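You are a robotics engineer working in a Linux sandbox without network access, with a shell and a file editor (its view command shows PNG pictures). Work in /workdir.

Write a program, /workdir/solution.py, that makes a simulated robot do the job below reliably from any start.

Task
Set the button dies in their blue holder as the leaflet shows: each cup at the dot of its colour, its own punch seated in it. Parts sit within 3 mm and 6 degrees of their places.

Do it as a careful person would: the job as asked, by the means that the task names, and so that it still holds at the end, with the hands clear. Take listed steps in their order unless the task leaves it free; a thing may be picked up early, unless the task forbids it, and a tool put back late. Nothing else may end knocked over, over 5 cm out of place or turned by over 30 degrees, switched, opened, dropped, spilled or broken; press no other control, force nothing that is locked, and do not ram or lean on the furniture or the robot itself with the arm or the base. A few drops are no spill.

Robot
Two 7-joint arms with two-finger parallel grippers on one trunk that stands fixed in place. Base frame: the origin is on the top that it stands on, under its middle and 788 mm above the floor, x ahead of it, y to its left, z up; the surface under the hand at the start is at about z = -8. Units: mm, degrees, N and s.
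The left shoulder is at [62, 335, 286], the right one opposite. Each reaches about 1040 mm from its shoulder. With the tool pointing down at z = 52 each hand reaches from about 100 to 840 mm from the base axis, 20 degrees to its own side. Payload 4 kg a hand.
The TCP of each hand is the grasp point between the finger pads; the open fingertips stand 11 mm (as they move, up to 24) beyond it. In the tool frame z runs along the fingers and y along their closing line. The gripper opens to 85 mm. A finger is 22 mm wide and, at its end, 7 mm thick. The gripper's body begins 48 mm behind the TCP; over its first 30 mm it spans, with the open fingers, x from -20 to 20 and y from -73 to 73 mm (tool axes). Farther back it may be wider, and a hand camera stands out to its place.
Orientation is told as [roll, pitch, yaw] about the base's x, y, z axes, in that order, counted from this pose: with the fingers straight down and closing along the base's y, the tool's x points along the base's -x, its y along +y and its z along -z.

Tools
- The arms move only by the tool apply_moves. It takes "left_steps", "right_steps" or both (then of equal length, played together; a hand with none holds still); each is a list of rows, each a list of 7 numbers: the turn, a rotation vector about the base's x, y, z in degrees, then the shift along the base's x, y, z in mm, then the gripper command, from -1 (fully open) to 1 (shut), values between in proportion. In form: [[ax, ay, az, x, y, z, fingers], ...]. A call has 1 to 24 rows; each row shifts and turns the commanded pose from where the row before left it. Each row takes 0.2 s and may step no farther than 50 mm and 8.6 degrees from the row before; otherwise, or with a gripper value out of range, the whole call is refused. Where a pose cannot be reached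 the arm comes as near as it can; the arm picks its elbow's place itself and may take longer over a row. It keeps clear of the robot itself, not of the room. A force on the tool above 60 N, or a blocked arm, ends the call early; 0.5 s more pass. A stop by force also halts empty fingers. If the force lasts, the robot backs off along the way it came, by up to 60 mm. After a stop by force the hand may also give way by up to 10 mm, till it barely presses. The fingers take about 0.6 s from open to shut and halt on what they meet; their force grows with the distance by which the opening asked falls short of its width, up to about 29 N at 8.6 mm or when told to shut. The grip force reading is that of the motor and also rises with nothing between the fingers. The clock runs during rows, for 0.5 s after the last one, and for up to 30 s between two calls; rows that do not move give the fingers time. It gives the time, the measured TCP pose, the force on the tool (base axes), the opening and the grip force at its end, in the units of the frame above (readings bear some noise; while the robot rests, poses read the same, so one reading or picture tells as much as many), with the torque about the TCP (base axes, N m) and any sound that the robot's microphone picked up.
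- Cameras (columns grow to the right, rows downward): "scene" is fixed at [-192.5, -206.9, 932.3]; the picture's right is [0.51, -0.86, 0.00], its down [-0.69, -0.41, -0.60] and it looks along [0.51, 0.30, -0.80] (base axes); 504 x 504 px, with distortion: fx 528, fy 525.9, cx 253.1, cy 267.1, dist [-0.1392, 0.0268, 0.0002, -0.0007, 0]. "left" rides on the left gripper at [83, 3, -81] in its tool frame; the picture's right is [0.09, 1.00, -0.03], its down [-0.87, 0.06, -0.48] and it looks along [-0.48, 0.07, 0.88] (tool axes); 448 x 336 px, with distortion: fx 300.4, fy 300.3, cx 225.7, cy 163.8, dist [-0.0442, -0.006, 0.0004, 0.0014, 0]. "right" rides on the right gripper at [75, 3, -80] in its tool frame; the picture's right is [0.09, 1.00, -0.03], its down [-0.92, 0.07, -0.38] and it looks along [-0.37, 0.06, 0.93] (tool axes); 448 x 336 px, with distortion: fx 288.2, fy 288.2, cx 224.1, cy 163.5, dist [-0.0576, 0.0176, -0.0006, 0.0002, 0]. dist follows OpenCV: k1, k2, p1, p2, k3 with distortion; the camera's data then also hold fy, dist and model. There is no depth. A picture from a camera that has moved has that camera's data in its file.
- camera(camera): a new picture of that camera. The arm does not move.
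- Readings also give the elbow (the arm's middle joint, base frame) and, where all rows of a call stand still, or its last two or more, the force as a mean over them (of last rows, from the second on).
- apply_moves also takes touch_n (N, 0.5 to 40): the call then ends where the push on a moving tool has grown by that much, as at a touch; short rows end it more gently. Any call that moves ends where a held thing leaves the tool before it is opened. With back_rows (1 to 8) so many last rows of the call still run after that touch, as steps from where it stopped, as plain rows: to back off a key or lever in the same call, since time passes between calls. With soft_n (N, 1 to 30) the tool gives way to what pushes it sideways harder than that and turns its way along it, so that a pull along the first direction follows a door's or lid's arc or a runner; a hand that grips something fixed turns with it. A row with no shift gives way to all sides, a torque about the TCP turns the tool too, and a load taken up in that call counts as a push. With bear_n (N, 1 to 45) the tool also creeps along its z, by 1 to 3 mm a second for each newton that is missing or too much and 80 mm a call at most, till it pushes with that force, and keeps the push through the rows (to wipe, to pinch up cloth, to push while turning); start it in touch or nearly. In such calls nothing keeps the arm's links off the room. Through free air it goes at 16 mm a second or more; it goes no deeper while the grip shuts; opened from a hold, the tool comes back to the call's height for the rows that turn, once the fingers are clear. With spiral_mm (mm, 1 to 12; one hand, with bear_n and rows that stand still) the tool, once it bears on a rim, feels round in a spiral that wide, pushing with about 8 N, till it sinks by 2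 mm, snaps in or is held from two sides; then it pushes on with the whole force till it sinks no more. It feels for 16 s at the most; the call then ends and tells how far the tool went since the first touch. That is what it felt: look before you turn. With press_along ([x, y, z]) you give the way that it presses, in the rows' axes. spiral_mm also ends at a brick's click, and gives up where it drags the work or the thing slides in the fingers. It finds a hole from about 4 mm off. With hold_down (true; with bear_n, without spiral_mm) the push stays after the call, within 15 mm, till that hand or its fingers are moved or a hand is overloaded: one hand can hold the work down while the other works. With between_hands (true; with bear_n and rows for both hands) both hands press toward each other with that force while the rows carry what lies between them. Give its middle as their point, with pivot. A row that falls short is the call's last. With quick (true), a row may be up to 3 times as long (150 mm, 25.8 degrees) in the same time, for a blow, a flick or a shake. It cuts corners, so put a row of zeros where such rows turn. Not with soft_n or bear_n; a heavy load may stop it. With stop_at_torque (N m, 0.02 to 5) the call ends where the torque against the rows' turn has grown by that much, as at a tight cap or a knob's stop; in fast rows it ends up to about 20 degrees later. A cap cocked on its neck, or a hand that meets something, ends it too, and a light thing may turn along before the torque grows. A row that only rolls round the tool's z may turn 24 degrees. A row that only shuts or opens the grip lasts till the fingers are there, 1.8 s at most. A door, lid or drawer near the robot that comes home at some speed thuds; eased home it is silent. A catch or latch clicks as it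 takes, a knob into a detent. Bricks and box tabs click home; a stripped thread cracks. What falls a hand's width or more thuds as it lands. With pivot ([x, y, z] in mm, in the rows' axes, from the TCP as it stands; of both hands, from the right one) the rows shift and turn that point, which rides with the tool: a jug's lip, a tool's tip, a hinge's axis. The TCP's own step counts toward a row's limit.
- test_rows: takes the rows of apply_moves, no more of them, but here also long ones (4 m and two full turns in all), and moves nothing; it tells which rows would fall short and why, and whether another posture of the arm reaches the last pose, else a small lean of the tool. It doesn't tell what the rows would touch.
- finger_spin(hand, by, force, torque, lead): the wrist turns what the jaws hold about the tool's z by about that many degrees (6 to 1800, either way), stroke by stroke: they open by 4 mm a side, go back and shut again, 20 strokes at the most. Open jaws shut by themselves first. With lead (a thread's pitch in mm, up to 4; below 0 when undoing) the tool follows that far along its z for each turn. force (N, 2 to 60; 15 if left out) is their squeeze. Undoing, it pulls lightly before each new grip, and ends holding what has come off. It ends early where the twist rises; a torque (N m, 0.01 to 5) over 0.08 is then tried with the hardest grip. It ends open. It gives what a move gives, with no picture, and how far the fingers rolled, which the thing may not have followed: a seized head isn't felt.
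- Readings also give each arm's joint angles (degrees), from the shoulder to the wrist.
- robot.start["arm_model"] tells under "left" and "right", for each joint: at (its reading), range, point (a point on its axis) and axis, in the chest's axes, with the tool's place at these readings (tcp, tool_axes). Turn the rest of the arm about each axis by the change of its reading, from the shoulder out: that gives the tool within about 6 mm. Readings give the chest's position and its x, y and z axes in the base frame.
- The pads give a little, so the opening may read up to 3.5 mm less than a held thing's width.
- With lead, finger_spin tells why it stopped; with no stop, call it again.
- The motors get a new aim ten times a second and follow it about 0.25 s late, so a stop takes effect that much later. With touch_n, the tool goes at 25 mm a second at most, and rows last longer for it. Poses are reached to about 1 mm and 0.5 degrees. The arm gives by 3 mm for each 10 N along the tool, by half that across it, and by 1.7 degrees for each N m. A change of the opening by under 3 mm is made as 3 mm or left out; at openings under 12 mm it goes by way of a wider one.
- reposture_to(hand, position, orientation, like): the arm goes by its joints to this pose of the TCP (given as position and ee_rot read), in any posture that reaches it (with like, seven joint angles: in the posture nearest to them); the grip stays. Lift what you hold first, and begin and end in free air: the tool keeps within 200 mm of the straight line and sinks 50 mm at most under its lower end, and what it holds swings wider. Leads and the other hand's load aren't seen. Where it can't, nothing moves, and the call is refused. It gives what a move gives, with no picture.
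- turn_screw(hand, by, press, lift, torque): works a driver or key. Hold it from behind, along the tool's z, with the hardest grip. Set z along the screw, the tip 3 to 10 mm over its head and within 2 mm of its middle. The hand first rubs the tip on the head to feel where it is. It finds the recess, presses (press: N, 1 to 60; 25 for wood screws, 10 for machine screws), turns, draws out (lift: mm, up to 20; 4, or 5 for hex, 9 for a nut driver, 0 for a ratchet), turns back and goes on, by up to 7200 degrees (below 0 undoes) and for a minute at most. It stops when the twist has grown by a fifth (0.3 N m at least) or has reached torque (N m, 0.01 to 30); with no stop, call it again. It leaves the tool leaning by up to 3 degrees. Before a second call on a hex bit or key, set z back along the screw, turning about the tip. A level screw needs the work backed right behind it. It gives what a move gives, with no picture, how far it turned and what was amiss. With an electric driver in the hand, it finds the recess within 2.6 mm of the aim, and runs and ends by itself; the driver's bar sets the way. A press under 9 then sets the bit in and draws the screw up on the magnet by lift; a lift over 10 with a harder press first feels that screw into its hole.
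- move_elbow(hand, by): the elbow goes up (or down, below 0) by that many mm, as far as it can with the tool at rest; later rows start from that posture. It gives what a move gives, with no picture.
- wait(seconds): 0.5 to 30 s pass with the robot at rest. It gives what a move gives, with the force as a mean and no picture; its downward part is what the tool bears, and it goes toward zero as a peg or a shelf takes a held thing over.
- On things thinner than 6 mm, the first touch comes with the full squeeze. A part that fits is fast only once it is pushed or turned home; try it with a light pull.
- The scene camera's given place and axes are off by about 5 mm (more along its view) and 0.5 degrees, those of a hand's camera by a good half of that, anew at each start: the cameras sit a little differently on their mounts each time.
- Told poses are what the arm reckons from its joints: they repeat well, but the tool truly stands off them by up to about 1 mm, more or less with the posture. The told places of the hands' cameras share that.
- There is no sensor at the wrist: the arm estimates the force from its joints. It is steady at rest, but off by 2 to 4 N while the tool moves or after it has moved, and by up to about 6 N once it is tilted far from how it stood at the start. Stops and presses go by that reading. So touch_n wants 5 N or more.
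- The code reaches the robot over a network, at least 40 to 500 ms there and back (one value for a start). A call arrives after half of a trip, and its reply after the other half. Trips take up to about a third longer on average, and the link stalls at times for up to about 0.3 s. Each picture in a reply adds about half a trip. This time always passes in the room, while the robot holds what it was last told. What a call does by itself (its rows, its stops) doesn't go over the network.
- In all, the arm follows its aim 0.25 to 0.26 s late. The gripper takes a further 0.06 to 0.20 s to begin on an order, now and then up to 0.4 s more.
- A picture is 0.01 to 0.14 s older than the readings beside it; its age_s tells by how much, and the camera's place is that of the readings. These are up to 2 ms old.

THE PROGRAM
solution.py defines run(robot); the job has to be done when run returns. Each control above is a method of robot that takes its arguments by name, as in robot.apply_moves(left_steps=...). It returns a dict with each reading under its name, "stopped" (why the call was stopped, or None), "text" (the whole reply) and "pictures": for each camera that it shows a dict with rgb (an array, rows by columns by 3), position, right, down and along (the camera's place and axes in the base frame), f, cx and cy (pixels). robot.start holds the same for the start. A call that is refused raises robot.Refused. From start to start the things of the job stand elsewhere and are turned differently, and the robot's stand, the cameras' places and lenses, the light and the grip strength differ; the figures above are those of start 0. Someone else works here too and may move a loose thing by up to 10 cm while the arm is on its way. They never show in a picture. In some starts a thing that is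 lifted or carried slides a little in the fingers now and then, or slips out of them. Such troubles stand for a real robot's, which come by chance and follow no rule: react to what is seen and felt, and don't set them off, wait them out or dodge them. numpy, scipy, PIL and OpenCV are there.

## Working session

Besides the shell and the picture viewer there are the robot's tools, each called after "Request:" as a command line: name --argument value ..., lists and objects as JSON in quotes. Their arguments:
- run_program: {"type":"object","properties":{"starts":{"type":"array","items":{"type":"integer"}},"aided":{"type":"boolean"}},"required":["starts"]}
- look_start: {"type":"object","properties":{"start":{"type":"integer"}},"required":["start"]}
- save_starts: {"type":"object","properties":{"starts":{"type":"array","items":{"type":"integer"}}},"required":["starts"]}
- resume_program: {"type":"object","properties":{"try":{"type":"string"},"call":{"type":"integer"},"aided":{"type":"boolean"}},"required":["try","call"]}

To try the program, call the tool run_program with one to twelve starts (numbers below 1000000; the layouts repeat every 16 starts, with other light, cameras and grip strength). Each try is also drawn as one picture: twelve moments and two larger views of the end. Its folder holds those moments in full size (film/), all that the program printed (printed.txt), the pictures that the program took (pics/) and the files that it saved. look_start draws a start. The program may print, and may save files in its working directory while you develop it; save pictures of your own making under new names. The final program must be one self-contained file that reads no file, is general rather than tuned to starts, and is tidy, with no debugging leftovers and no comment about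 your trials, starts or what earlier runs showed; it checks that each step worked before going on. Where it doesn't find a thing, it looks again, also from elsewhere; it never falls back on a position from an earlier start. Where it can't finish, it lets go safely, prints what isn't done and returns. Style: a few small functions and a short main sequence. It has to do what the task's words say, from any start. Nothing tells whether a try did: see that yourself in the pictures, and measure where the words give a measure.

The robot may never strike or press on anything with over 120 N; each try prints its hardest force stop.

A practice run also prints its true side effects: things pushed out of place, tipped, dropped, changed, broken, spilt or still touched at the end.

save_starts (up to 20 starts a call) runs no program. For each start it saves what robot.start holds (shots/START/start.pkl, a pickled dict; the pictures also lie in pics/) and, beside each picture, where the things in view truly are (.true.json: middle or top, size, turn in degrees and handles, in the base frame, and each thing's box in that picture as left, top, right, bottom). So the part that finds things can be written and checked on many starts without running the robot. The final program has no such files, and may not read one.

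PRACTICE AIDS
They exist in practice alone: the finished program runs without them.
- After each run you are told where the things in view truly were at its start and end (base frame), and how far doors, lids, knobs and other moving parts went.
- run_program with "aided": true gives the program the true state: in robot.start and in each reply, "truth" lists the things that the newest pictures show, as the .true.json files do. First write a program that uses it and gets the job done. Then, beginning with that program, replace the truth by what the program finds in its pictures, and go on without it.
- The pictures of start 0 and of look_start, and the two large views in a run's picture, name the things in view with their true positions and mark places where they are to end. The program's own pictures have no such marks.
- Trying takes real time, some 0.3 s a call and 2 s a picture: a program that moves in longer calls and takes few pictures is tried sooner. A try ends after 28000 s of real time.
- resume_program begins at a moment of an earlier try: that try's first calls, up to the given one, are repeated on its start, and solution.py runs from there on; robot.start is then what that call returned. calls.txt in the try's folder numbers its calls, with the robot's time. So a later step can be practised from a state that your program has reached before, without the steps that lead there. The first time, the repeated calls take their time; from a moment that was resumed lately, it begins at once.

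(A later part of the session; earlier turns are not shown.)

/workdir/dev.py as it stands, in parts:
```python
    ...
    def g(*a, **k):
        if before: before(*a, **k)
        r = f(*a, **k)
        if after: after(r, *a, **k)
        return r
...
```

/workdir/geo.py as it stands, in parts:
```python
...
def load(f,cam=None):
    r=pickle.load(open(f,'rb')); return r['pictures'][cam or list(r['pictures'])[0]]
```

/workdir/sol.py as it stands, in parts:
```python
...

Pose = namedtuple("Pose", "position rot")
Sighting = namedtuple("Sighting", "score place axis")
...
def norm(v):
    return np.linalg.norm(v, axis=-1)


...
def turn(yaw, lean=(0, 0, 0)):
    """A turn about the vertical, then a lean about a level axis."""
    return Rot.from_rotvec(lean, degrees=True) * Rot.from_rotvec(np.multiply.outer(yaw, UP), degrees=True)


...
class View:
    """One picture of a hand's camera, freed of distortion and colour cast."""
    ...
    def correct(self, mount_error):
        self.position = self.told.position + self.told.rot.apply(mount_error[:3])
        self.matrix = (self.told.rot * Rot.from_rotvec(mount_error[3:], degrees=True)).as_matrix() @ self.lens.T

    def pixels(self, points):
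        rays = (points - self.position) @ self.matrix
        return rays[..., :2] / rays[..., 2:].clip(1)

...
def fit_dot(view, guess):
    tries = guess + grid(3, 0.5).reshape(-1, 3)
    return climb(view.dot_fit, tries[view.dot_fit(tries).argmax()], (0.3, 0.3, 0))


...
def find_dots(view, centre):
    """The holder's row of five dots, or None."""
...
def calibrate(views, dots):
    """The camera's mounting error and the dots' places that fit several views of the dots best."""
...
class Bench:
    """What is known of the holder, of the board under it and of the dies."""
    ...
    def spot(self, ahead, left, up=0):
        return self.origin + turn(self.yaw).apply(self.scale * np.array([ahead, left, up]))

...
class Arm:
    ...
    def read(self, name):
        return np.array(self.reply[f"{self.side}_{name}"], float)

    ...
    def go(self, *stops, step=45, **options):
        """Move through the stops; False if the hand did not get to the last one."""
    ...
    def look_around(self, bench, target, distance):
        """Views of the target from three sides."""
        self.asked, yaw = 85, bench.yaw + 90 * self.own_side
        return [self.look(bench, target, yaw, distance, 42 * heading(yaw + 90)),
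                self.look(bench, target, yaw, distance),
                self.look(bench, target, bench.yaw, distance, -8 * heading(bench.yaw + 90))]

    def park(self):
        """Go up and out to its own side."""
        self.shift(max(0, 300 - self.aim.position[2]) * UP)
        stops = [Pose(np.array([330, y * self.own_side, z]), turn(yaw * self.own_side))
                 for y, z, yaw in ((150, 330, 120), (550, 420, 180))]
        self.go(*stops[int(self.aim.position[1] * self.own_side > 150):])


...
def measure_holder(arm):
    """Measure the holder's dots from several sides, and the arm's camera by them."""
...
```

```bash
cd /workdir && grep -v -E "^     |  pic" runs/008_start2/out.txt | sed 's/array//; s/np.float64//' | cut -c1-190 | awk 'NR<36 || /black punch|SHORT|unreach|INSERT|TOUCH/' ; echo; grep -v -E "^     |  pic" runs/008_start18/out.txt | sed -n '/== blue punch/,/== black/p' | sed 's/array//' | cut -c1-190
```

```text
CAL [-0.3 -0.4 -0.3  0.2 -0.1  0.2] [189.9 -70.3  38.7 222.6 138.   38.7]
  NOTE black punch 3 ok  0.41 rival 0.23 black cup [ 105.3 -231.3   40.9] tilt 0 az 0 offseat [-113.1 -148.7  -31.8] ('err', ([0.3, 0.7, 2.5]), 'truetilt', 0)
  NOTE blue punch 3 ok  0.40 rival 0.22 blue cup [ 246.6 -262.9   40. ] tilt 0 az 0 offseat [  19.4 -236.   -32.7] ('err', ([-1.4,  1.1,  1.6]), 'truetilt', 0)
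  NOTE green punch 3 ok  0.33 rival 0.24 green cup [ 182.4 -213.4   40. ] tilt 0 az 0 offseat [ -53.  -239.2  -32.7] ('err', ([-0.6,  0.6,  1.6]), 'truetilt', 0)
  NOTE yellow punch 3 ok  0.38 rival 0.21 yellow cup [ 229.8 -190.7   40.1] tilt 0 az 0 offseat [ -13.7 -267.4  -32.6] ('err', ([-1.2, -0.7,  1.7]), 'truetilt', 0)
  NOTE red punch 3 ok  0.38 rival 0.18 red cup [ 153.5 -170.9   40.3] tilt 0 az 0 offseat [ -97.7 -296.6  -32.4] ('err', ([-0.5,  0.1,  1.8]), 'truetilt', 0)
  NOTE black cup 3 ok  0.31 rival 0.23 black punch [310.6 201.6  54.3] tilt 0 az 0 offseat [ 92.1 284.2  -4.3] ('err', ([-1.4,  0.6,  0.5]), 'truetilt', 0)
  NOTE blue cup 3 ok  0.29 rival 0.20 green cup [259.3 249.1  52.9] tilt 0 az 0 offseat [ 32.1 276.   -5.6] ('err', ([ 0.3, -0.9, -0.8]), 'truetilt', 0)
  NOTE green cup 3 ok  0.28 rival 0.19 green punch [204.4 294.   53.1] tilt 0 az 0 offseat [-31.  268.1  -5.5] ('err', ([ 0.4, -0. , -0.7]), 'truetilt', 0)
  NOTE yellow cup 3 ok  0.28 rival 0.19 green cup [193.5 222.9  51.3] tilt 0 az 0 offseat [-50.  146.3  -7.3] ('err', ([ 0.5, -1.1, -2.5]), 'truetilt', 0)
  NOTE red cup 3 ok  0.30 rival 0.19 yellow cup [323.8 274.8  52. ] tilt 0 az 0 offseat [ 72.7 149.1  -6.5] ('err', ([-0.2, -1.2, -1.7]), 'truetilt', 0)
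== yellow cup cpu 31
  PLAN yellow cup pitch 0 [0.  0.  8.6] w 27.0 45.0 take [  0.    0.  -98.9] put [  0.    0.  -98.9] goal [243.5  76.6  58.6] [0. 0. 1.] SEAT
  NOTE yellow cup 1 ok  0.29 rival 0.18 green cup [193.  221.8  51.3] tilt 0 az 0 offseat [-50.5 145.2  -7.3] ('err', ([ 0. , -2.2, -2.5]), 'truetilt', 0)
  holder [-1.   0.1  0.  -1.   0.1  0. ]
  TOUCH 14.5
INSERT yellow cup slid -0.5 high -1.4
  holder [ 0.4 -0.1  0.   0.4 -0.1  0. ]
  NOTE yellow cup 1 ok seated 0.33 rival 0.17 blue cup [243.   76.8  58.6] tilt 0 az 0 offseat [0.1 0.1 0. ] ('err', ([-1. , -1.2, -0.2]), 'truetilt', 0)
== blue cup cpu 34
  PLAN blue cup pitch 0 [0.  0.  8.6] w 35.0 53.0 take [  0.    0.  -98.9] put [  0.    0.  -98.9] goal [226.6 -26.9  58.6] [0. 0. 1.] SEAT
  NOTE blue cup 1 ok  0.39 rival 0.22 blue punch [259.3 248.9  52.9] tilt 0 az 0 offseat [ 32.7 275.8  -5.6] ('err', ([ 0.3, -1.1, -0.8]), 'truetilt', 0)
  holder [ 0.1 -0.2  0.   0.1 -0.2  0. ]
  TOUCH 0.1
INSERT blue cup slid 0.0 high 0.1
  holder [ 0.2 -0.   0.   0.  -0.   0. ]
  NOTE blue cup 1 ok seated 0.37 rival 0.21 blue punch [226.7 -26.8  58.6] tilt 0 az 0 offseat [-0.1  0.2  0. ] ('err', ([-0.3, -0.8, -0.2]), 'truetilt', 0)
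== black cup cpu 37
  PLAN black cup pitch 0 [0.  0.  8.6] w 39.9 57.9 take [  0.    0.  -98.9] put [  0.    0.  -98.9] goal [218.1 -82.8  58.6] [0. 0. 1.] SEAT
  NOTE black cup 1 ok  0.35 rival 0.25 black punch [312.1 201.2  54.3] tilt 0 az 0 offseat [ 94.  284.   -4.3] ('err', ([0.1, 0.2, 0.5]), 'truetilt', 0)
  holder [-0.1  0.1  0.  -0.1  0.1  0. ]
  TOUCH 1.6
INSERT black cup slid 0.5 high 1.6
  holder [ 0.1 -0.2  0.  -0.1 -0.1  0. ]
  NOTE black cup 1 ok seated 0.36 rival 0.23 black punch [218.  -83.2  58.6] tilt 0 az 0 offseat [-0.1 -0.2  0. ] ('err', ([-1. , -0.2, -0.2]), 'truetilt', 0)
  TOUCH 0.2
INSERT green cup slid -0.5 high 0.2
  TOUCH 14.4
INSERT red cup slid -1.5 high -1.1
  NOTE black cup 3 ok seated 0.31 rival 0.22 black punch [218.1 -81.4  60.8] tilt 0 az 0 offseat [-0.1  1.   2.2] ('err', ([-0.9,  1.6,  2.1]), 'truetilt', 0)
  TOUCH 19.4
INSERT red cup slid 1.5 high 3.5
  NOTE black cup 3 ok seated 0.34 rival 0.23 black punch [218.2 -81.7  59.8] tilt 0 az 0 offseat [-0.1  0.5  1.2] ('err', ([-0.8,  0.3,  1.1]), 'truetilt', 0)
  NOTE black punch 3 ok  0.40 rival 0.30 black cup [ 105.8 -230.7   38.2] tilt 0 az 0 offseat [-113.  -149.3  -37. ] ('err', ([ 0.8,  1.3, -0.2]), 'truetilt', 0)
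  TOUCH 7.4
INSERT red punch slid 1.0 high -1.2
  TOUCH -1.5
INSERT green punch slid -0.5 high -1.5
  TOUCH -1.4
INSERT yellow punch slid 0.5 high -1.4
== black punch cpu 94
  PLAN black punch pitch -5 [-1.4  0.  28.4] w 11.7 29.7 take [   0.    -5.  -143.9] put [ 0.  -5.  81.1] goal [218.7 -81.3  75.2] [0. 0. 1.] SEAT
  NOTE black punch 1 ok  0.39 rival 0.24 black cup [ 105.2 -231.7   38.2] tilt 0 az 0 offseat [-113.5 -150.4  -37. ] ('err', ([ 0.2,  0.3, -0.2]), 'truetilt', 0)
black punch: it slipped out of the fingers
  NOTE black punch 3 ok  0.48 rival 0.34 black cup [ 106.9 -231.8   40.4] tilt 0 az 0 offseat [-111.8 -150.5  -34.8] ('err', ([0.9, 0.2, 1.9]), 'truetilt', 0)
  NOTE black punch 3 ok  0.45 rival 0.27 black cup [ 106.7 -231.4   37.6] tilt 0 az 0 offseat [-112.  -150.1  -37.5] ('err', ([ 0.7,  0.6, -0.8]), 'truetilt', 0)
  unreachable [ 107.8 -230.6   66.1] [   0.    -5.  -143.9]
  unreachable [ 107.5 -230.3   66.1] [   0.    -5.  -128.9]
  unreachable [ 109.2 -230.4   65.9] [   0.   -10.  -158.9]
  PLAN black punch pitch -15 [-4.1  0.  28. ] w 11.7 29.7 take [   0.   -15.  -143.9] put [  0.  -15.   81.1] goal [218.7 -81.3  75.2] [0. 0. 1.] SEAT
  NOTE black punch 1 ok  0.46 rival 0.28 black cup [ 105.5 -233.2   37.6] tilt 0 az 0 offseat [-113.2 -151.8  -37.5] ('err', ([-0.5, -1.2, -0.8]), 'truetilt', 0)
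  TOUCH 4.4
INSERT black punch slid -1.0 high -3.2
  SHORT [216.8 -86.3 154.4] [212.7 -84.7 152.1]
  NOTE black punch 1 ok seated 0.37 rival 0.23 black cup [217.8 -83.4  75.2] tilt 0 az 0 offseat [-0.6 -1.4  0. ] ('err', ([-0.2, -0.4,  1.7]), 'truetilt', 0)
  TOUCH -2.0
INSERT blue punch slid -1.0 high -2.0
  NOTE black punch 3 ok  0.35 rival 0.22 black cup [219.3 -83.4  72.7] tilt 0 az 0 offseat [ 0.5 -2.  -2.5] ('err', ([ 1.3, -0.4, -0.8]), 'truetilt', 0)
== black punch cpu 115
  PLAN black punch pitch 0 [ 0.   0.  26.5] w 11.7 29.7 take [ 0.   0.  81.1] put [ 0.   0.  81.1] goal [218.8 -81.4  75.2] [0. 0. 1.] SEAT
  NOTE black punch 1 ok seated 0.53 rival 0.31 black cup [218.5 -81.2  72.7] tilt 0 az 0 offseat [-0.3  0.2 -2.5] ('err', ([ 0.5,  1.8, -0.8]), 'truetilt', 0)
  TOUCH 4.8
INSERT black punch slid 0.5 high -2.8
  SHORT [217.6 -82.1 153.4] [213.  -81.2 151.1]
  NOTE black punch 1 ok seated 0.41 rival 0.25 black cup [217.8 -83.2  75.2] tilt 0 az 0 offseat [-0.9 -1.4  0. ] ('err', ([-0.2, -0.2,  1.7]), 'truetilt', 0)
  NOTE black punch 3 ok  0.34 rival 0.21 black cup [219.  -83.8  72.8] tilt 0 az 0 offseat [ 0.3 -2.1 -2.4] ('err', ([ 1. , -0.8, -0.7]), 'truetilt', 0)
== black punch cpu 127
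  PLAN black punch pitch 0 [ 0.   0.  26.5] w 11.7 29.7 take [ 0.   0.  81.1] put [ 0.   0.  81.1] goal [218.6 -81.7  75.2] [0. 0. 1.] SEAT
  NOTE black punch 1 ok seated 0.54 rival 0.31 black cup [218.2 -81.2  72.8] tilt 0 az 0 offseat [-0.4  0.5 -2.4] ('err', ([ 0.2,  1.8, -0.7]), 'truetilt', 0)
black punch: it slipped out of the fingers
  NOTE black punch 3 ok  0.27 rival 0.26 black cup [220.2 -78.   74.6] tilt 0 az 0 offseat [ 1.8  3.5 -0.6] ('err', ([ 1.2,  1. , -1.9]), 'truetilt', 11)
Not seated: black punch

== blue punch cpu 86
  PLAN blue punch pitch 0 [ 0.   0.  26.5] w 11.7 29.7 take [ 0.   0.  81.3] put [ 0.   0.  81.3] goal [226.8 -26.3  72.9] [0. 0. 1.] SEAT
  NOTE blue punch 1 ok  0.45 rival 0.27 blue cup [ 247.9 -264.2   38. ] tilt 0 az 0 offseat [  21.1 -237.9  -34.9] ('err', ([-0.1, -0.2, -0.5]), 'truetilt', 0)
blue punch: it slipped out of the fingers
  HOLDER NOT FOLLOWED
  NOTE blue punch 3 ok  0.27 rival 0.26 black punch [ 195.8 -244.6   29.6] tilt 127 az 149 offseat [ -31.  -218.4  -43.3] ('err', ([ 0.2, -0.1, -0.3]), 'truetilt', 127)
  NOTE blue punch 3 ok  0.28 rival 0.14 blue cup [ 195.4 -244.8   29.6] tilt 129 az 153 offseat [ -31.4 -218.5  -43.3] ('err', ([-0.2,  0. , -0.2]), 'truetilt', 127)
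  PLAN blue punch pitch -90 [-15.8   0.   -9.4] w 35.1 53.1 take [  0.   39.2 153.2] put [ 0.  -0.  61.3] goal [ 136.1 -134.    33.1] [0.5 0.9 0. ] SPOT
  NOTE blue punch 1 NO  0.21 rival 0.15 black punch [ 195.8 -246.    29.6] tilt 129 az 153 offseat [ -31.  -219.7  -43.3] ('err', ([ 0.2, -1.2, -0.2]), 'truetilt', 127)
blue punch: it is not where it was
  holder [-0.1 -0.7  0.  -0.1 -0.7  0. ]
  NOTE blue punch 3 ok  0.27 rival 0.19 blue cup [ 195.7 -245.1   28.4] tilt 129 az 153 offseat [ -31.1 -218.1  -44.5] ('err', ([ 0.1, -0.3, -1.5]), 'truetilt', 127)
  NOTE blue punch 3 ok  0.29 rival 0.15 blue cup [ 195.5 -245.1   28.6] tilt 129 az 155 offseat [ -31.2 -218.1  -44.3] ('err', ([-0.1, -0.2, -1.2]), 'truetilt', 127)
  PLAN blue punch pitch -90 [-15.8   0.   -9.4] w 35.1 53.1 take [  0.   39.4 155.4] put [ 0.  -0.  61.3] goal [ 136.1 -134.    33.1] [0.5 0.9 0. ] SPOT
  NOTE blue punch 1 NO  0.21 rival 0.14 red punch [ 196.3 -245.7   28.6] tilt 129 az 155 offseat [ -30.5 -218.7  -44.3] ('err', ([ 0.7, -0.8, -1.2]), 'truetilt', 127)
blue punch: it is not where it was
  SHORT [ 204.  -247.5  334.4] [ 205.6 -246.3  336.8]
  holder [ 0.1 -0.3  0.   0.1 -0.3  0. ]
  NOTE blue punch 3 ok  0.28 rival 0.22 black punch [ 195.8 -246.5   29.4] tilt 134 az 159 offseat [ -31.  -219.3  -43.5] ('err', ([ 0.2, -1.4, -0.2]), 'truetilt', 127)
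  NOTE blue punch 3 ok  0.27 rival 0.15 blue cup [ 195.5 -244.9   28.2] tilt 130 az 155 offseat [ -31.3 -217.6  -44.7] ('err', ([-0.1,  0. , -1.6]), 'truetilt', 127)
  PLAN blue punch pitch -90 [-15.8   0.   -9.4] w 35.1 53.1 take [  0.   39.6 155. ] put [ 0.  -0.  61.3] goal [ 136.1 -134.    33.1] [0.5 0.9 0. ] SPOT
  NOTE blue punch 1 ok  0.24 rival 0.13 red punch [ 195.5 -245.7   28.2] tilt 130 az 155 offseat [ -31.3 -218.5  -44.7] ('err', ([-0.1, -0.9, -1.6]), 'truetilt', 127)
  TOUCH -0.6
  holder [-0.1  0.4  0.  -0.3  0.5  0. ]
  NOTE blue punch 3 ok  0.26 rival 0.15 black punch [ 136.  -135.9   32.4] tilt 93 az 61 offseat [ -90.7 -109.1  -40.5] ('err', ([-0.7, -0.9, -0.4]), 'truetilt', 90)
  NOTE blue punch 3 ok  0.25 rival 0.13 green punch [ 136.3 -135.7   31.9] tilt 92 az 60 offseat [ -90.4 -108.9  -40.9] ('err', ([-0.4, -0.7, -0.9]), 'truetilt', 90)
  PLAN blue punch pitch -55 [-12.9   0.    5.6] w 35.1 53.1 take [ 0.  37.3 59.7] put [  0.  -55.   81.3] goal [226.7 -26.8  72.9] [0. 0. 1.] SEAT
  NOTE blue punch 1 ok  0.24 rival 0.18 yellow cup [ 135.8 -135.7   31.9] tilt 92 az 60 offseat [ -90.9 -108.9  -40.9] ('err', ([-0.9, -0.7, -0.9]), 'truetilt', 90)
  SHORT [224.7 -39.6 334.4] [ 139.4 -134.7  335.4]
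  holder [0.4 0.9 0.  0.4 0.9 0. ]
  TOUCH 7.4
INSERT blue punch slid 9.5 high 7.4
  holder [-0.2  0.1  0.  -0.2  0.1  0. ]
  NOTE blue punch 1 NO  0.07 rival 0.00  [224.2 -29.1  72.9] tilt 0 az 0 offseat [-2.8 -3.4  0. ] ('err', ([-4.8, -8.1, -4.6]), 'truetilt', 43)
  holder [-0.1 -0.9  0.  -0.1 -0.9  0. ]
  NOTE blue punch 3 ok  0.33 rival 0.17 black cup [229.6 -19.4  76.1] tilt 43 az 65 offseat [2.8 7.2 3.2] ('err', ([-0.4, -0.6, -0.5]), 'truetilt', 43)
  NOTE blue punch 3 ok  0.31 rival 0.15 green punch [229.8 -19.4  76.1] tilt 43 az 67 offseat [3.  7.2 3.2] ('err', ([-0.2, -0.6, -0.5]), 'truetilt', 43)
  PLAN blue punch pitch 0 [ 0.   0.  26.5] w 11.7 29.7 take [13.8 41.6 87.3] put [ 0.   0.  81.3] goal [226.8 -26.6  72.9] [0. 0. 1.] SEAT
  NOTE blue punch 1 ok  0.42 rival 0.22 blue cup [229.7 -20.1  76.1] tilt 43 az 67 offseat [2.8 6.5 3.2] ('err', ([-0.3, -1.3, -0.5]), 'truetilt', 43)
  holder [0.  0.3 0.  0.2 0.3 0. ]
  TOUCH 0.0
INSERT blue punch slid 1.0 high 0.0
  holder [ 0.  -0.1  0.  -0.4 -0.1  0. ]
  NOTE blue punch 1 ok seated 0.40 rival 0.30 blue cup [226.4 -26.3  72.9] tilt 0 az 0 offseat [-0.4  0.1  0. ] ('err', ([-0.6, -0.3, -0.6]), 'truetilt', 0)
  holder [-0.2 -0.2  0.  -0.2 -0.2  0. ]
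  NOTE black punch 3 ok seated 0.38 rival 0.23 black cup [218.2 -81.9  73.1] tilt 0 az 0 offseat [-0.1  0.5  0.2] ('err', ([-0.8,  0.1, -0.3]), 'truetilt', 0)
  NOTE blue punch 3 ok seated 0.40 rival 0.28 blue cup [226.3 -26.1  73. ] tilt 0 az 0 offseat [-0.4  0.5  0.1] ('err', ([-0.7, -0.1, -0.5]), 'truetilt', 0)
  NOTE green punch 3 ok seated 0.36 rival 0.22 green cup [234.9  26.2  73.2] tilt 0 az 0 offseat [ 0.2 -0.1  0.4] ('err', ([-1.1, -0.8, -0.2]), 'truetilt', 0)
  NOTE yellow punch 3 ok seated 0.42 rival 0.22 yellow cup [241.9  77.1  73.1] tilt 0 az 0 offseat [-0.8  0.2  0.2] ('err', ([-1.1, -0.9, -0.3]), 'truetilt', 0)
  NOTE red punch 3 ok seated 0.37 rival 0.18 red cup [249.5 126.6  73.4] tilt 0 az 0 offseat [-0.5  0.5  0.5] ('err', ([-0.5, -0.4, -0.1]), 'truetilt', 0)
All cups and punches are seated.
```

```bash
cd /workdir && sed -n '/PLAN black punch pitch -5/,/== blue punch/p' runs/008_start2/out.txt | grep -v NOTE | cut -c1-230 | head -60; cat > t10.py <<'E'
from sol import *
import sol,pickle,sys
np.set_printoptions(suppress=True,precision=2,linewidth=170)
ls=sol.least_squares
def spy(*a,**k):
    r=ls(*a,**k);print('  res px',r.fun[:-6].reshape(-1,2).T.round(1)*.5);return r
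sol.least_squares=spy
for f in sys.argv[1:]:
    L=pickle.load(open(f+'/log.pkl','rb'))
    for side in('right','left'):
        E=[e for e in L if e['side']==side][:6];print([e['name'] for e in E],[e['pic'].get('age_s') for e in E])
        V=[View(e['pic'],np.zeros(6),1) for e in E];d=find_dots(V[0],np.array([270,40,40.]));fix,d=calibrate(V,d);print(fix,d[[0,4]].ravel())
E
python3 t10.py runs/008_start2
```

```text
  PLAN black punch pitch -5 [-1.4  0.  28.4] w 11.7 29.7 take [   0.    -5.  -143.9] put [ 0.  -5.  81.1] goal [218.7 -81.3  75.2] [0. 0. 1.] SEAT
     l t 450.7 20  [ 110.8 -227.6  125.7] [   0.    -4.7 -143.9] F [ 0.  -0.9 -1. ] o 29.6 J [  96   43   24   80  -24   59 -101]  
  pic 54 set_die/pick black punch
     l t 452.1 1  [ 106.4 -232.4   96.2] [   0.    -4.8 -144. ] F [-0.3 -1.1  0. ] o 29.6 J [  95   45   23   81  -25   55 -100]  
     l t 454.3 7 {'touch_n': 8} [ 106.4 -232.2   66. ] [   0.    -4.8 -144.1] F [-1.3 -1.6  1. ] o 29.6 J [ 95  48  23  83 -27  52 -99]  
     l t 455.7 1  [ 106.2 -232.1   66. ] [   0.1   -4.8 -144.1] F [-1.5 -1.2  0.8] o 11.6 J [ 96  48  23  83 -27  52 -99]  
black punch: it slipped out of the fingers
     l t 458.5 1  [ 106.7 -231.5  123.1] [   0.1   -4.8 -144. ] F [ 0.2 -1.8 -2.1] o 12.0 J [  96   43   24   80  -24   59 -101]  
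     l t 460.1 4  [ 106.6 -230.9  178.1] [   0.1   -4.8 -144.1] F [-1.  -1.6 -1.1] o 12.0 J [  97   39   26   76  -22   66 -103]  
     l t 462.6 4  [ 106.8 -231.3  333.2] [   0.2   -4.9 -144.2] F [-1.5 -1.5 -0.8] o 85.2 J [  95   34   26   55  -19   90 -109]  
     l t 467.6 21  [ 122.1 -141.   333.1] [ 0.  42.  81.3] F [ 0.5 -1.7 -1.1] o 85.2 J [ 74   0   3 117 -39  30  57]  
  pic 55 find_die black punch
     l t 471.1 7  [ 136.6 -219.6  175.6] [ 12.8   3.6 101.3] F [-0.3 -0.2  0.2] o 85.2 J [ 82  37  14  80 -24  63  18]  
  pic 56 find_die black punch
     l t 474.1 4  [ 137.6 -219.6  333.6] [ 12.9   3.5 101.3] F [-0.8 -2.2  0.5] o 85.2 J [ 82  32  16  60 -21  87  10]  
     l t 478.3 17  [ 113.4 -185.9  333.7] [-19.8   1.2  -8.9] F [ 0.3 -0.9  0.2] o 85.2 J [ 74  15  -6  86  -6  59 110]  
  pic 57 find_die black punch
  HOLDER NOT FOLLOWED
     l t 485.1 14  [ 118.9 -167.7   80.2] [ 0.1 41.9 81. ] F [ 2.5 -1.2 -0.3] o 85.2 J [ 33  56 -58 131 -35 -35  76]  
  pic 58 find_die black punch
     l t 488.4 6  [ 119.4 -195.1  106.4] [ 14.2   9.3 102.3] F [-0.3 -1.2 -1.2] o 85.2 J [ 92  38  27  98 -45  47  38]  
  pic 59 find_die black punch
     l t 491.0 6  [ 119.1 -195.2  332.9] [ 14.1   9.4 102.1] F [ 1.  -2.5 -1.6] o 85.2 J [ 97  25  35  75 -30  78  19]  
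     l t 495.4 14  [ 134.8 -212.8  332.9] [-12.5   6.5  10.2] F [-1.4 -0.7 -0.3] o 85.2 J [ 90  23  19  73 -16  72  99]  
  pic 60 find_die black punch
  unreachable [ 107.8 -230.6   66.1] [   0.    -5.  -143.9]
  unreachable [ 107.5 -230.3   66.1] [   0.    -5.  -128.9]
  unreachable [ 109.2 -230.4   65.9] [   0.   -10.  -158.9]
  PLAN black punch pitch -15 [-4.1  0.  28. ] w 11.7 29.7 take [   0.   -15.  -143.9] put [  0.  -15.   81.1] goal [218.7 -81.3  75.2] [0. 0. 1.] SEAT
     l t 507.0 24  [ 124.6 -217.1  333.4] [ 11.4  -8.5 169. ] F [ 0.5 -1.5  1.4] o 29.6 J [102  32  49  67 -38  87 -47]  
     l t 509.2 7  [ 122.5 -218.1  332.9] [  -0.3  -14.7 -143.9] F [ 1.2 -1.7  1.8] o 29.6 J [104  35  57  66 -44  92 -90]  
  pic 61 set_die/pick black punch
     l t 511.7 6  [ 109.5 -229.2   94.2] [  -0.1  -14.9 -144. ] F [-0.2 -2.1  0.2] o 29.6 J [104  50  49  88 -58  64 -73]  
     l t 513.9 7 {'touch_n': 8} [ 108.6 -229.6   64.7] [  -0.1  -14.8 -144. ] F [ 0.4 -1.2  1. ] o 29.6 J [102  51  44  89 -58  59 -72]  
     l t 515.2 1  [ 108.6 -229.8   65.1] [   0.   -14.9 -144. ] F [ 0.9 -1.5  1. ] o 11.6 J [102  51  44  89 -58  59 -72]  
     l t 516.9 4  [ 108.2 -229.1  128.2] [  -0.1  -14.8 -144. ] F [-0.1 -0.7 -2.2] o 11.6 J [103  46  46  86 -52  65 -77]  
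     l t 522.5 24  [147.4 -78.3 128.8] [  0.1 -14.7  81.1] F [-2.  -1.7 -1.4] o 11.6 J [ 97  37  25  93 -10  65  29]  
     l t 524.1 4  [217.5 -85.  128.3] [  0.2 -14.8  81.1] F [-0.4 -1.6 -1.8] o 11.6 J [88 39 25 88 -9 67 36]  
  pic 62 set_die/insert black punch
  holder [ 0.2 -0.6  0.   1.3 -0.8  0. ]
     l t 525.7 1  [217.1 -86.2 127.8] [  0.1 -14.8  81.1] F [ 0.  -2.  -1.6] o 11.6 J [88 40 25 88 -8 67 36]  
     l t 528.8 13 {'touch_n': 6} [217.6 -86.1 107. ] [  0.1 -14.8  81.1] F [-0.2 -0.5 -2.1] o 11.6 J [ 89  42  25  89 -10  64  37] stopped in row 12 (left hand): the force on the tool changed by as much as was asked; the commanded
  TOUCH 4.4
     l t 546.8 2 {'bear_n': 8, 'spiral_mm': 3, 'press_along': [0, 0, -1]} [216.8 -86.3  99.4] [ -0.7 -15.   80.8] F [ 4.3 -1.5  5.9] o 11.6 J [88 42 23 90 -7 62 34]  
INSERT black punch slid -1.0 high -3.2
     l t 548.4 1  [216.8 -86.4  99.5] [ -0.8 -15.   80.7] F [-2.4 -1.9  0.4] o 30.0 J [88 42 22 90 -7 62 34]  
     l t 549.9 4  [212.7 -84.7 152.1] [ -0.1 -15.   81.5] F [-1.7 -2.  -1.5] o 30.0 J [87 37 23 87 -6 70 33]  
  SHORT [216.8 -86.3 154.4] [212.7 -84.7 152.1]
  pic 63 set_die black punch
  holder [-0.4  0.   0.  -0.9  0.1  0. ]
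== blue punch cpu 106
['measure_holder/find_holder ', 'run/measure_holder ', 'run/measure_holder ', 'run/measure_holder ', 'run/measure_holder ', 'run/measure_holder '] [0.031, 0.026, 0.03, 0.051, 0.046, 0.019]
  res px [[ 0.1   0.15  0.05  0.35  0.25  0.15  0.05 -0.2  -0.15 -0.1   0.   -0.05 -0.15 -0.    0.   -0.25 -0.2  -0.   -0.2  -0.15 -0.1  -0.05  0.05  0.25  0.3 ]
 [-0.45 -0.25 -0.25 -0.35 -0.15 -0.1  -0.25 -0.4  -0.15 -0.3   0.5   1.05  1.1   1.45  1.6   0.9   0.95  0.7   0.05 -0.2  -0.4  -0.7   0.1  -0.15 -0.55]]
[-0.36 -0.31 -0.34  0.17 -0.07  0.19] [189.88 -70.33  38.77 222.62 138.02  38.77]
['measure_holder/find_holder red cup', 'run/measure_holder red cup', 'run/measure_holder red cup', 'run/measure_holder red cup', 'run/measure_holder red cup', 'run/measure_holder red cup'] [0.021, 0.026, 0.019, 0.022, 0.02, 0.032]
  res px [[-0.1  -0.1  -0.05  0.4   0.1  -0.1  -0.    0.1  -0.15  0.2   0.2   0.05  0.   -0.2  -0.2   0.25  0.15  0.   -0.2  -0.    0.05  0.1   0.05 -0.05 -0.05 -0.25]
 [ 0.1   0.1   0.15 -0.15  0.05 -0.5  -0.35 -0.25 -0.15 -0.2   0.25  0.35  0.15  0.25  0.   -0.   -0.05  0.1   0.35  0.2   0.15  0.   -0.1  -0.1  -0.1  -0.2 ]]
[-1.84  1.97 -2.67 -0.33 -0.32  0.44] [190.27 -69.12  41.2  222.7  139.5   41.2 ]
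```

```bash
cd /workdir && cat > exp1.py <<'E'

np.set_printoptions(suppress=True, precision=2, linewidth=200)
import pickle
LOG=[]
def _view(s):
    a=s.robot.camera(camera=s.side)['pictures'][s.side]
    s.robot.wait(seconds=1.5)
    b=s.robot.camera(camera=s.side)['pictures'][s.side]
    LOG.append((s.side,a,b,s.read('joint angles')))
    return View(b,s.mount_error,s.white)
Arm.view=_view
def run(robot):
    left, right = Arm(robot, "left"), Arm(robot, "right")
    left.park()
    for arm in (right,left):
        if arm is left: left.go((np.array([320, 150, 330]), turn(60)))
        bench = Bench(*measure_holder(arm))
        arm.look_around(bench,bench.spot(0,50),170);arm.look_around(bench,bench.spot(0,-30),270)
        arm.park()
    pickle.dump(LOG,open('log.pkl','wb'))
E
cat sol.py exp1.py > solution.py
```

```text
(no output)
```

Request:
run_program --starts '[2,19]' --aided true

```text
start 2: the program ran to its end; ended at 187 s after 106 calls; force stops 0; side effects: none; picture: runs/009_start2/film.png
truly, at the start (base frame, mm): red cup die middle [324.0, 276.0, 36.0], turned -99.0 degrees; red punch die middle [154.0, -171.0, 35.0], turned 19.0 degrees; yellow cup die middle [193.0, 224.0, 36.0], turned 135.0 degrees; yellow punch die middle [231.0, -190.0, 35.0], turned 117.0 degrees; green cup die middle [204.0, 294.0, 36.0], turned -122.0 degrees; green punch die middle [183.0, -214.0, 35.0], turned 5.0 degrees; blue cup die middle [259.0, 250.0, 36.0], turned -26.0 degrees; blue punch die middle [248.0, -264.0, 35.0], turned -157.0 degrees; black cup die middle [312.0, 201.0, 36.0], turned -99.0 degrees; black punch die middle [105.0, -232.0, 35.0], turned -89.0 degrees; die set leaflet middle [463.0, 97.0, 124.0], turned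 -99.0 degrees; starch bottle trigger middle [507.0, -187.0, 171.0], turned to -0.0 degrees (shut 0.0, open 20.0); iron heat dial middle [440.0, 404.0, 70.0], turned to 0.0 degrees (shut 0.0, open 270.0); die holder middle [230.0, 21.0, 28.0], turned -99.0 degrees; green work board middle [225.0, 22.0, 12.0], turned -99.0 degrees; iron middle [425.0, 406.0, 67.0], turned -9.0 degrees
truly, at the end (base frame, mm): red cup die middle [324.0, 276.0, 36.0], turned -99.0 degrees; red punch die middle [154.0, -171.0, 35.0], turned 19.0 degrees; yellow cup die middle [193.0, 224.0, 36.0], turned 135.0 degrees; yellow punch die middle [231.0, -190.0, 35.0], turned 117.0 degrees; green cup die middle [204.0, 294.0, 36.0], turned -122.0 degrees; green punch die middle [183.0, -214.0, 35.0], turned 5.0 degrees; blue cup die middle [259.0, 250.0, 36.0], turned -26.0 degrees; blue punch die middle [248.0, -264.0, 35.0], turned -157.0 degrees; black cup die middle [312.0, 201.0, 36.0], turned -99.0 degrees; black punch die middle [105.0, -232.0, 35.0], turned -89.0 degrees; presser foot lever middle [257.0, -593.0, 177.0], turned to 48.0 degrees (shut 0.0, open 50.0); sewing machine needle bar middle [238.0, -641.0, 151.0], slid to 0.0 (shut 0.0, open 24.0); iron heat dial middle [440.0, 404.0, 70.0], turned to 0.0 degrees (shut 0.0, open 270.0); bobbin winder spindle middle [404.0, -476.0, 35.0], turned to -0.0 degrees (shut 0.0, open 360.0); sewing machine middle [247.0, -760.0, 151.0], turned -99.0 degrees; bobbin winder start key middle [369.0, -440.0, 33.0], slid to -0.0 (shut 0.0, open 2.0)
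truly, parts that move: starch bottle trigger turns from 0 (shut) to 20 (open) degrees: -0 at the start, -0 to -0 on the way, -0 at the end; iron heat dial turns from 0 (shut) to 270 (open) degrees: 0 at the start, 0 to 0 on the way, 0 at the end; bobbin winder start key slides from 0 (shut) to 2 (open) mm: -0 at the start, -0 to -0 on the way, -0 at the end; presser foot lever turns from 0 (shut) to 50 (open) degrees: 48 at the start, 48 to 48 on the way, 48 at the end; sewing machine needle bar slides from 0 (shut) to 24 (open) mm: 0 at the start, 0 to 0 on the way, 0 at the end; bobbin winder spindle turns from 0 (shut) to 360 (open) degrees: -0 at the start, -0 to -0 on the way, -0 at the end

start 19: the program ran to its end; ended at 199 s after 106 calls; force stops 0; side effects: none; picture: runs/009_start19/film.png
truly, at the start (base frame, mm): red cup die middle [315.0, 353.0, 34.0], turned -50.0 degrees; red punch die middle [367.0, -95.0, 34.0], turned 83.0 degrees; yellow cup die middle [201.0, 272.0, 34.0], turned -85.0 degrees; yellow punch die middle [214.0, -109.0, 34.0], turned 17.0 degrees; green cup die middle [195.0, 343.0, 34.0], turned 83.0 degrees; green punch die middle [308.0, -148.0, 34.0], turned -107.0 degrees; blue cup die middle [259.0, 313.0, 34.0], turned 55.0 degrees; blue punch die middle [356.0, -185.0, 34.0], turned 164.0 degrees; black cup die middle [322.0, 279.0, 34.0], turned -85.0 degrees; black punch die middle [230.0, -184.0, 34.0], turned -4.0 degrees; iron heat dial middle [398.0, 507.0, 69.0], turned to 0.0 degrees (shut 0.0, open 270.0); die set leaflet middle [493.0, 214.0, 123.0], turned -85.0 degrees; iron plug middle [665.0, 590.0, 100.0], turned -85.0 degrees; sewing box right lid middle [486.0, 821.0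, 95.0], turned to -0.0 degrees (shut 0.0, open 115.0); iron middle [383.0, 505.0, 66.0], turned 5.0 degrees; iron cord middle [592.0, 562.0, 12.0]
truly, at the end (base frame, mm): red cup die middle [315.0, 353.0, 34.0], turned -50.0 degrees; red punch die middle [367.0, -95.0, 34.0], turned 83.0 degrees; yellow cup die middle [201.0, 272.0, 34.0], turned -85.0 degrees; yellow punch die middle [214.0, -109.0, 34.0], turned 17.0 degrees; green cup die middle [195.0, 343.0, 34.0], turned 83.0 degrees; green punch die middle [308.0, -148.0, 34.0], turned -107.0 degrees; blue cup die middle [259.0, 313.0, 34.0], turned 55.0 degrees; blue punch die middle [356.0, -185.0, 34.0], turned 164.0 degrees; black cup die middle [322.0, 279.0, 34.0], turned -85.0 degrees; black punch die middle [230.0, -184.0, 34.0], turned -4.0 degrees; sewing machine start key middle [428.0, -552.0, 168.0], slid to -0.0 (shut 0.0, open 2.0); presser foot lever middle [455.0, -505.0, 176.0], turned to 48.0 degrees (shut 0.0, open 50.0); sewing machine needle bar middle [448.0, -556.0, 150.0], slid to 0.0 (shut 0.0, open 24.0); iron heat dial middle [398.0, 507.0, 69.0], turned to 0.0 degrees (shut 0.0, open 270.0); sewing machine middle [485.0, -670.0, 150.0], turned -85.0 degrees; sewing machine presser foot middle [461.0, -557.0, 67.0], slid to -0.0 (shut 0.0, open 5.0)
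truly, parts that move: iron heat dial turns from 0 (shut) to 270 (open) degrees: 0 at the start, 0 to 0 on the way, 0 at the end; sewing box right lid turns from 0 (shut) to 115 (open) degrees: -0 at the start, -0 to -0 on the way, -0 at the end; presser foot lever turns from 0 (shut) to 50 (open) degrees: 48 at the start, 48 to 48 on the way, 48 at the end; sewing machine presser foot slides from 0 (shut) to 5 (open) mm: -0 at the start, -0 to -0 on the way, -0 at the end; sewing machine stitch dial turns from 0 (shut) to 120 (open) degrees: 0 at the start, 0 to 0 on the way, 0 at the end; sewing machine start key slides from 0 (shut) to 2 (open) mm: -0 at the start, -0 to -0 on the way, -0 at the end; sewing machine needle bar slides from 0 (shut) to 24 (open) mm: 0 at the start, 0 to 0 on the way, 0 at the end
```

```bash
cd /workdir && cat > t11.py <<'E'
from sol import *
import sol,pickle,sys,glob
np.set_printoptions(suppress=True,precision=2,linewidth=170)
ls=sol.least_squares
def spy(*a,**k):
    r=ls(*a,**k);print('  rms %.2f'%(r.fun[:-6].std()*.5),end=' ');return r
sol.least_squares=spy
for f in sorted(glob.glob('runs/009*')):
    L=pickle.load(open(f+'/log.pkl','rb'))
    for side in('right','left'):
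        E=[e for e in L if e[0]==side];print(f,side,'moved',np.array([norm(np.subtract(e[1]['position'],e[2]['position'])) for e in E]))
        for k,sel in ((1,range(6)),(2,range(6)),(2,[0,6,7,8,9,10,11]),(2,range(12))):
            V=[View(E[i][k],np.zeros(6),1) for i in sel];d=find_dots(V[0],np.array([270,40,40.]));fix,d=calibrate(V,d);print(k,len(V),fix,d[[0,4]].ravel())
        o=[]
        for e in E:
            r=[]
            for k in(1,2):
                v=View(e[k],fix,1);F=[(fit_dot(v,q),q) for q in d];r+=list(np.mean([(g[1]-q)[:2] for g,q in F if g[0]>.35],0))
            o.append(r)
        print(np.array(o).T)
E
python3 t11.py
```

```text
runs/009_start19 right moved [0.14 0.28 0.22 0.22 0.1  0.22 0.17 0.22 0.   0.2  0.14 0.1 ]
  rms 0.24 1 6 [-0.03  2.87 -1.92 -0.38  0.27  0.07] [265.93 -12.67  39.53 247.96 196.58  39.53]
  rms 0.24 2 6 [ 0.05  2.69 -1.96 -0.41  0.26  0.06] [265.93 -12.66  39.52 247.89 196.55  39.52]
  rms 0.15 2 7 [ 0.32  3.31 -2.8  -0.41  0.19  0.07] [265.97 -12.86  40.7  248.18 196.15  40.7 ]
  rms 0.26 2 12 [ 0.33  3.12 -2.62 -0.42  0.2   0.07] [266.   -12.76  40.4  248.16 196.37  40.4 ]
[[-0.09  0.12 -0.26 -0.19 -0.17  0.16  0.01  0.07 -0.03 -0.01 -0.19  0.1 ]
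 [-0.1   0.53 -0.01  0.2  -0.09  0.11 -0.2  -0.16 -0.05  0.16 -0.08 -0.01]
 [-0.15  0.14 -0.23 -0.18 -0.19  0.14  0.02  0.09  0.    0.07 -0.04  0.09]
 [-0.12  0.53 -0.01  0.15 -0.19  0.1  -0.12 -0.24 -0.13  0.21 -0.12 -0.04]]
runs/009_start19 left moved [0.14 0.22 0.37 0.14 0.14 0.1  0.2  0.1  0.   0.14 0.24 0.1 ]
  rms 0.13 1 6 [1.96 0.83 2.39 0.18 0.16 0.28] [266.69 -11.87  39.07 248.75 197.44  39.07]
  rms 0.13 2 6 [2.16 0.84 1.85 0.14 0.11 0.29] [266.61 -11.94  39.46 248.72 197.53  39.46]
  rms 0.17 2 7 [1.77 0.62 2.55 0.13 0.23 0.26] [266.73 -11.66  39.06 248.72 197.35  39.06]
  rms 0.16 2 12 [1.92 0.71 2.46 0.15 0.19 0.29] [266.7  -11.69  39.09 248.75 197.42  39.09]
[[ 0.24  0.01 -0.03 -0.08 -0.12  0.07  0.02 -0.23  0.13  0.19  0.08 -0.15]
 [-0.15  0.13  0.05 -0.2  -0.01 -0.05 -0.07 -0.11 -0.08  0.27  0.03 -0.14]
 [ 0.09  0.04 -0.07 -0.11 -0.16  0.14  0.01 -0.11  0.07  0.14  0.07 -0.21]
 [-0.14 -0.02  0.11 -0.11  0.01  0.04 -0.12 -0.04  0.01  0.22  0.05 -0.07]]
runs/009_start2 right moved [0.2  0.36 0.32 0.24 0.41 0.22 0.14 0.14 0.2  0.32 0.57 0.14]
  rms 0.43 1 6 [-0.18  0.08 -1.15  0.16 -0.1   0.2 ] [189.92 -70.38  39.45 222.64 137.96  39.45]
  rms 0.46 2 6 [-0.29 -0.17 -0.94  0.12 -0.07  0.16] [190.04 -70.34  39.27 222.65 137.95  39.27]
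  rms 0.51 2 7 [-1.76 -0.1  -2.62  0.09  0.33 -0.23] [190.58 -70.28  40.89 221.02 138.37  40.89]
  rms 0.63 2 12 [-0.94 -0.1  -2.63  0.08  0.13 -0.04] [190.26 -70.48  40.29 221.62 138.55  40.29]
[[ 0.08  0.32 -1.19  0.32  0.54 -0.03 -0.96 -0.03  0.03 -0.57  0.84  0.23]
 [-0.33 -0.23 -0.33 -0.12 -0.09 -0.04  0.34 -0.24  0.3  -0.3   0.13  0.33]
 [ 0.03  0.35 -1.19  0.31  0.57 -0.01 -0.91 -0.12 -0.01 -0.56  0.78  0.24]
 [-0.31 -0.11 -0.33  0.04 -0.17  0.03  0.35 -0.16  0.31 -0.25  0.17  0.31]]
runs/009_start2 left moved [0.1  0.28 0.46 0.3  0.24 0.   0.33 0.24 0.14 0.24 0.33 0.14]
  rms 0.14 1 6 [-1.48  2.24 -3.66 -0.32 -0.4   0.41] [189.98 -69.39  42.   222.34 139.48  42.  ]
  rms 0.12 2 6 [-1.47  2.64 -3.84 -0.25 -0.4   0.38] [190.   -69.5   42.16 222.23 139.47  42.16]
  rms 0.35 2 7 [-2.42  2.16 -1.83 -0.3  -0.13  0.27] [190.94 -68.96  40.71 222.59 139.58  40.71]
  rms 0.40 2 12 [-2.23  2.18 -2.09 -0.26 -0.22  0.37] [190.55 -69.14  40.84 222.5  139.53  40.84]
[[-0.19  0.07 -0.06 -0.36 -0.58  0.    0.77 -0.1   0.08  0.93 -0.27  0.05]
 [-0.09 -0.48  0.18  0.    0.2  -0.03  0.05 -0.05  0.16 -0.17  0.11  0.11]
 [-0.11 -0.01 -0.02 -0.32 -0.61  0.    0.77 -0.18  0.06  0.89 -0.14  0.02]
 [-0.1  -0.54  0.12 -0.06  0.19 -0.08 -0.13 -0.03  0.18 -0.22  0.22  0.1 ]]
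```

```bash
cd /workdir && cat > t12.py <<'E'
from sol import *
import sol,pickle,sys,glob
np.set_printoptions(suppress=True,precision=2,linewidth=190)
for f in sorted(glob.glob('runs/009*')):
    L=pickle.load(open(f+'/log.pkl','rb'));S=pickle.load(open('shots/%s/start.pkl'%f.split('start')[1],'rb'))
    for side in('right','left'):
        E=[e for e in L if e[0]==side];M=S['arm_model'][side]
        V=[View(e[1],np.zeros(6),1) for e in E];d=find_dots(V[0],np.array([270,40,40.]));fix,d=calibrate(V,d)
        obs=[[(i,v.pixels(g[1])) for i,q in enumerate(d) if (g:=fit_dot(v,q))[0]>.35] for v in V]
        def joints(J):
            R=Rot.identity();t=np.array(S['chest position']);out=[]
            for a,p,ax,j in zip(M['at'],M['point'],M['axis'],J):
                out.append((R.apply(p)+t,R.apply(ax)));r=Rot.from_rotvec(np.array(ax)*(j-a),degrees=True);t=t+R.apply(p-r.apply(p));R=R*r
            return np.array(out),R.apply(M['tcp'])+t
        K=[joints(e[3]) for e in E]
        for mode,sel in product(('none','world','joints'),(range(12),[0,6,7,8,9,10,11])):
            def mis(x):
                P=np.c_[x[7:17].reshape(5,2),np.full(5,x[6])];r=[]
                for k,(v,o,(ax,tcp)) in enumerate(zip(V,obs,K)):
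                    v.correct(x[:6]);w=np.radians(x[17:])
                    Q=P if mode=='none' else P-np.cross(w[:3],P-tcp) if mode=='world' else P-sum(a*np.cross(u,P-p) for a,(p,u) in zip(w,ax))
                    r+=[(v.pixels(Q[i])-px)*(1 if k in sel else 1e-3) for i,px in o]
                return np.r_[np.ravel(r)/.3,x[:3]/3,x[3:6]/.3,x[17:]/.2]
            r=least_squares(mis,np.r_[fix,d[0,2],d[:,:2].ravel(),np.zeros(7)],loss='soft_l1');n=len(sel);sel=range(12)
            print(f[9:],side,mode,n,'rms %.2f'%(mis(r.x)[:-13].std()*.3),r.x[:7],r.x[17:])
E
python3 t12.py
```

```text
start19 right none 12 rms 0.27 [ 0.23  2.95 -2.31 -0.43  0.23  0.09 40.19] [0. 0. 0. 0. 0. 0. 0.]
start19 right none 7 rms 0.31 [ 0.23  3.06 -2.39 -0.43  0.22  0.08 40.48] [0. 0. 0. 0. 0. 0. 0.]
start19 right world 12 rms 0.25 [ 0.25  3.28 -2.38 -0.35  0.24 -0.01 40.14] [-0.08 -0.12 -0.05  0.    0.    0.    0.  ]
start19 right world 7 rms 0.29 [ 0.21  3.27 -2.57 -0.38  0.24  0.05 40.44] [-0.08 -0.08  0.02  0.    0.    0.    0.  ]
start19 right joints 12 rms 0.17 [ 0.49  2.45 -1.04 -0.37  0.14  0.08 39.1 ] [ 0.   -0.02  0.17 -0.08  0.04 -0.04 -0.02]
start19 right joints 7 rms 0.21 [ 0.49  2.52 -1.56 -0.37  0.17  0.03 39.9 ] [-0.   -0.07  0.16 -0.1   0.07  0.01  0.  ]
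start19 left none 12 rms 0.17 [ 1.8   0.71  2.64  0.17  0.2   0.32 38.95] [0. 0. 0. 0. 0. 0. 0.]
start19 left none 7 rms 0.18 [ 1.63  0.54  2.83  0.15  0.26  0.29 38.93] [0. 0. 0. 0. 0. 0. 0.]
start19 left world 12 rms 0.16 [ 1.63  0.54  2.57  0.13  0.25  0.27 38.96] [-0.06 -0.01 -0.05  0.    0.    0.    0.  ]
start19 left world 7 rms 0.18 [ 1.48  0.43  2.43  0.11  0.3   0.24 38.96] [-0.11 -0.02 -0.05  0.    0.    0.    0.  ]
start19 left joints 12 rms 0.16 [ 1.73  0.88  2.16  0.17  0.23  0.22 39.27] [-0.    0.06  0.03 -0.03  0.02  0.03  0.07]
start19 left joints 7 rms 0.19 [ 1.54  0.74  2.35  0.14  0.26  0.21 39.48] [-0.   -0.02  0.01  0.02 -0.01  0.03  0.05]
start2 right none 12 rms 0.65 [-0.97 -0.02 -3.03  0.09  0.13 -0.01 40.37] [0. 0. 0. 0. 0. 0. 0.]
start2 right none 7 rms 0.71 [-1.88 -0.18 -2.73  0.07  0.35 -0.21 40.8 ] [0. 0. 0. 0. 0. 0. 0.]
start2 right world 12 rms 0.33 [-2.04 -1.05 -2.83 -0.24  0.4  -0.71 40.65] [ 0.28  0.39 -0.87  0.    0.    0.    0.  ]
start2 right world 7 rms 0.41 [-1.85 -1.04 -3.22 -0.28  0.3  -0.67 41.28] [ 0.35  0.54 -0.96  0.    0.    0.    0.  ]
start2 right joints 12 rms 0.15 [-1.11 -0.68 -2.77 -0.18  0.12 -0.15 40.51] [-0.    0.06  0.07 -0.1  -0.25  0.04  0.09]
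start2 right joints 7 rms 0.19 [-1.14 -0.75 -2.92 -0.2   0.13 -0.16 40.77] [-0.    0.01 -0.03 -0.01 -0.25  0.03  0.1 ]
start2 left none 12 rms 0.39 [-2.21  1.96 -1.88 -0.29 -0.24  0.41 40.67] [0. 0. 0. 0. 0. 0. 0.]
start2 left none 7 rms 0.44 [-2.49  1.92 -1.67 -0.34 -0.13  0.29 40.49] [0. 0. 0. 0. 0. 0. 0.]
start2 left world 12 rms 0.24 [-2.86  2.17 -1.99 -0.22 -0.03 -0.07 40.53] [ 0.   -0.14 -0.47  0.    0.    0.    0.  ]
start2 left world 7 rms 0.25 [-2.97  2.13 -1.87 -0.23 -0.01 -0.06 40.4 ] [ 0.03 -0.11 -0.49  0.    0.    0.    0.  ]
start2 left joints 12 rms 0.15 [-2.36  1.98 -1.5  -0.16 -0.17  0.09 39.89] [-0.   -0.03  0.02  0.04  0.15 -0.09  0.05]
start2 left joints 7 rms 0.19 [-2.41  1.79 -1.36 -0.2  -0.16  0.07 39.73] [-0.   -0.02  0.04  0.01  0.13 -0.06  0.04]
```

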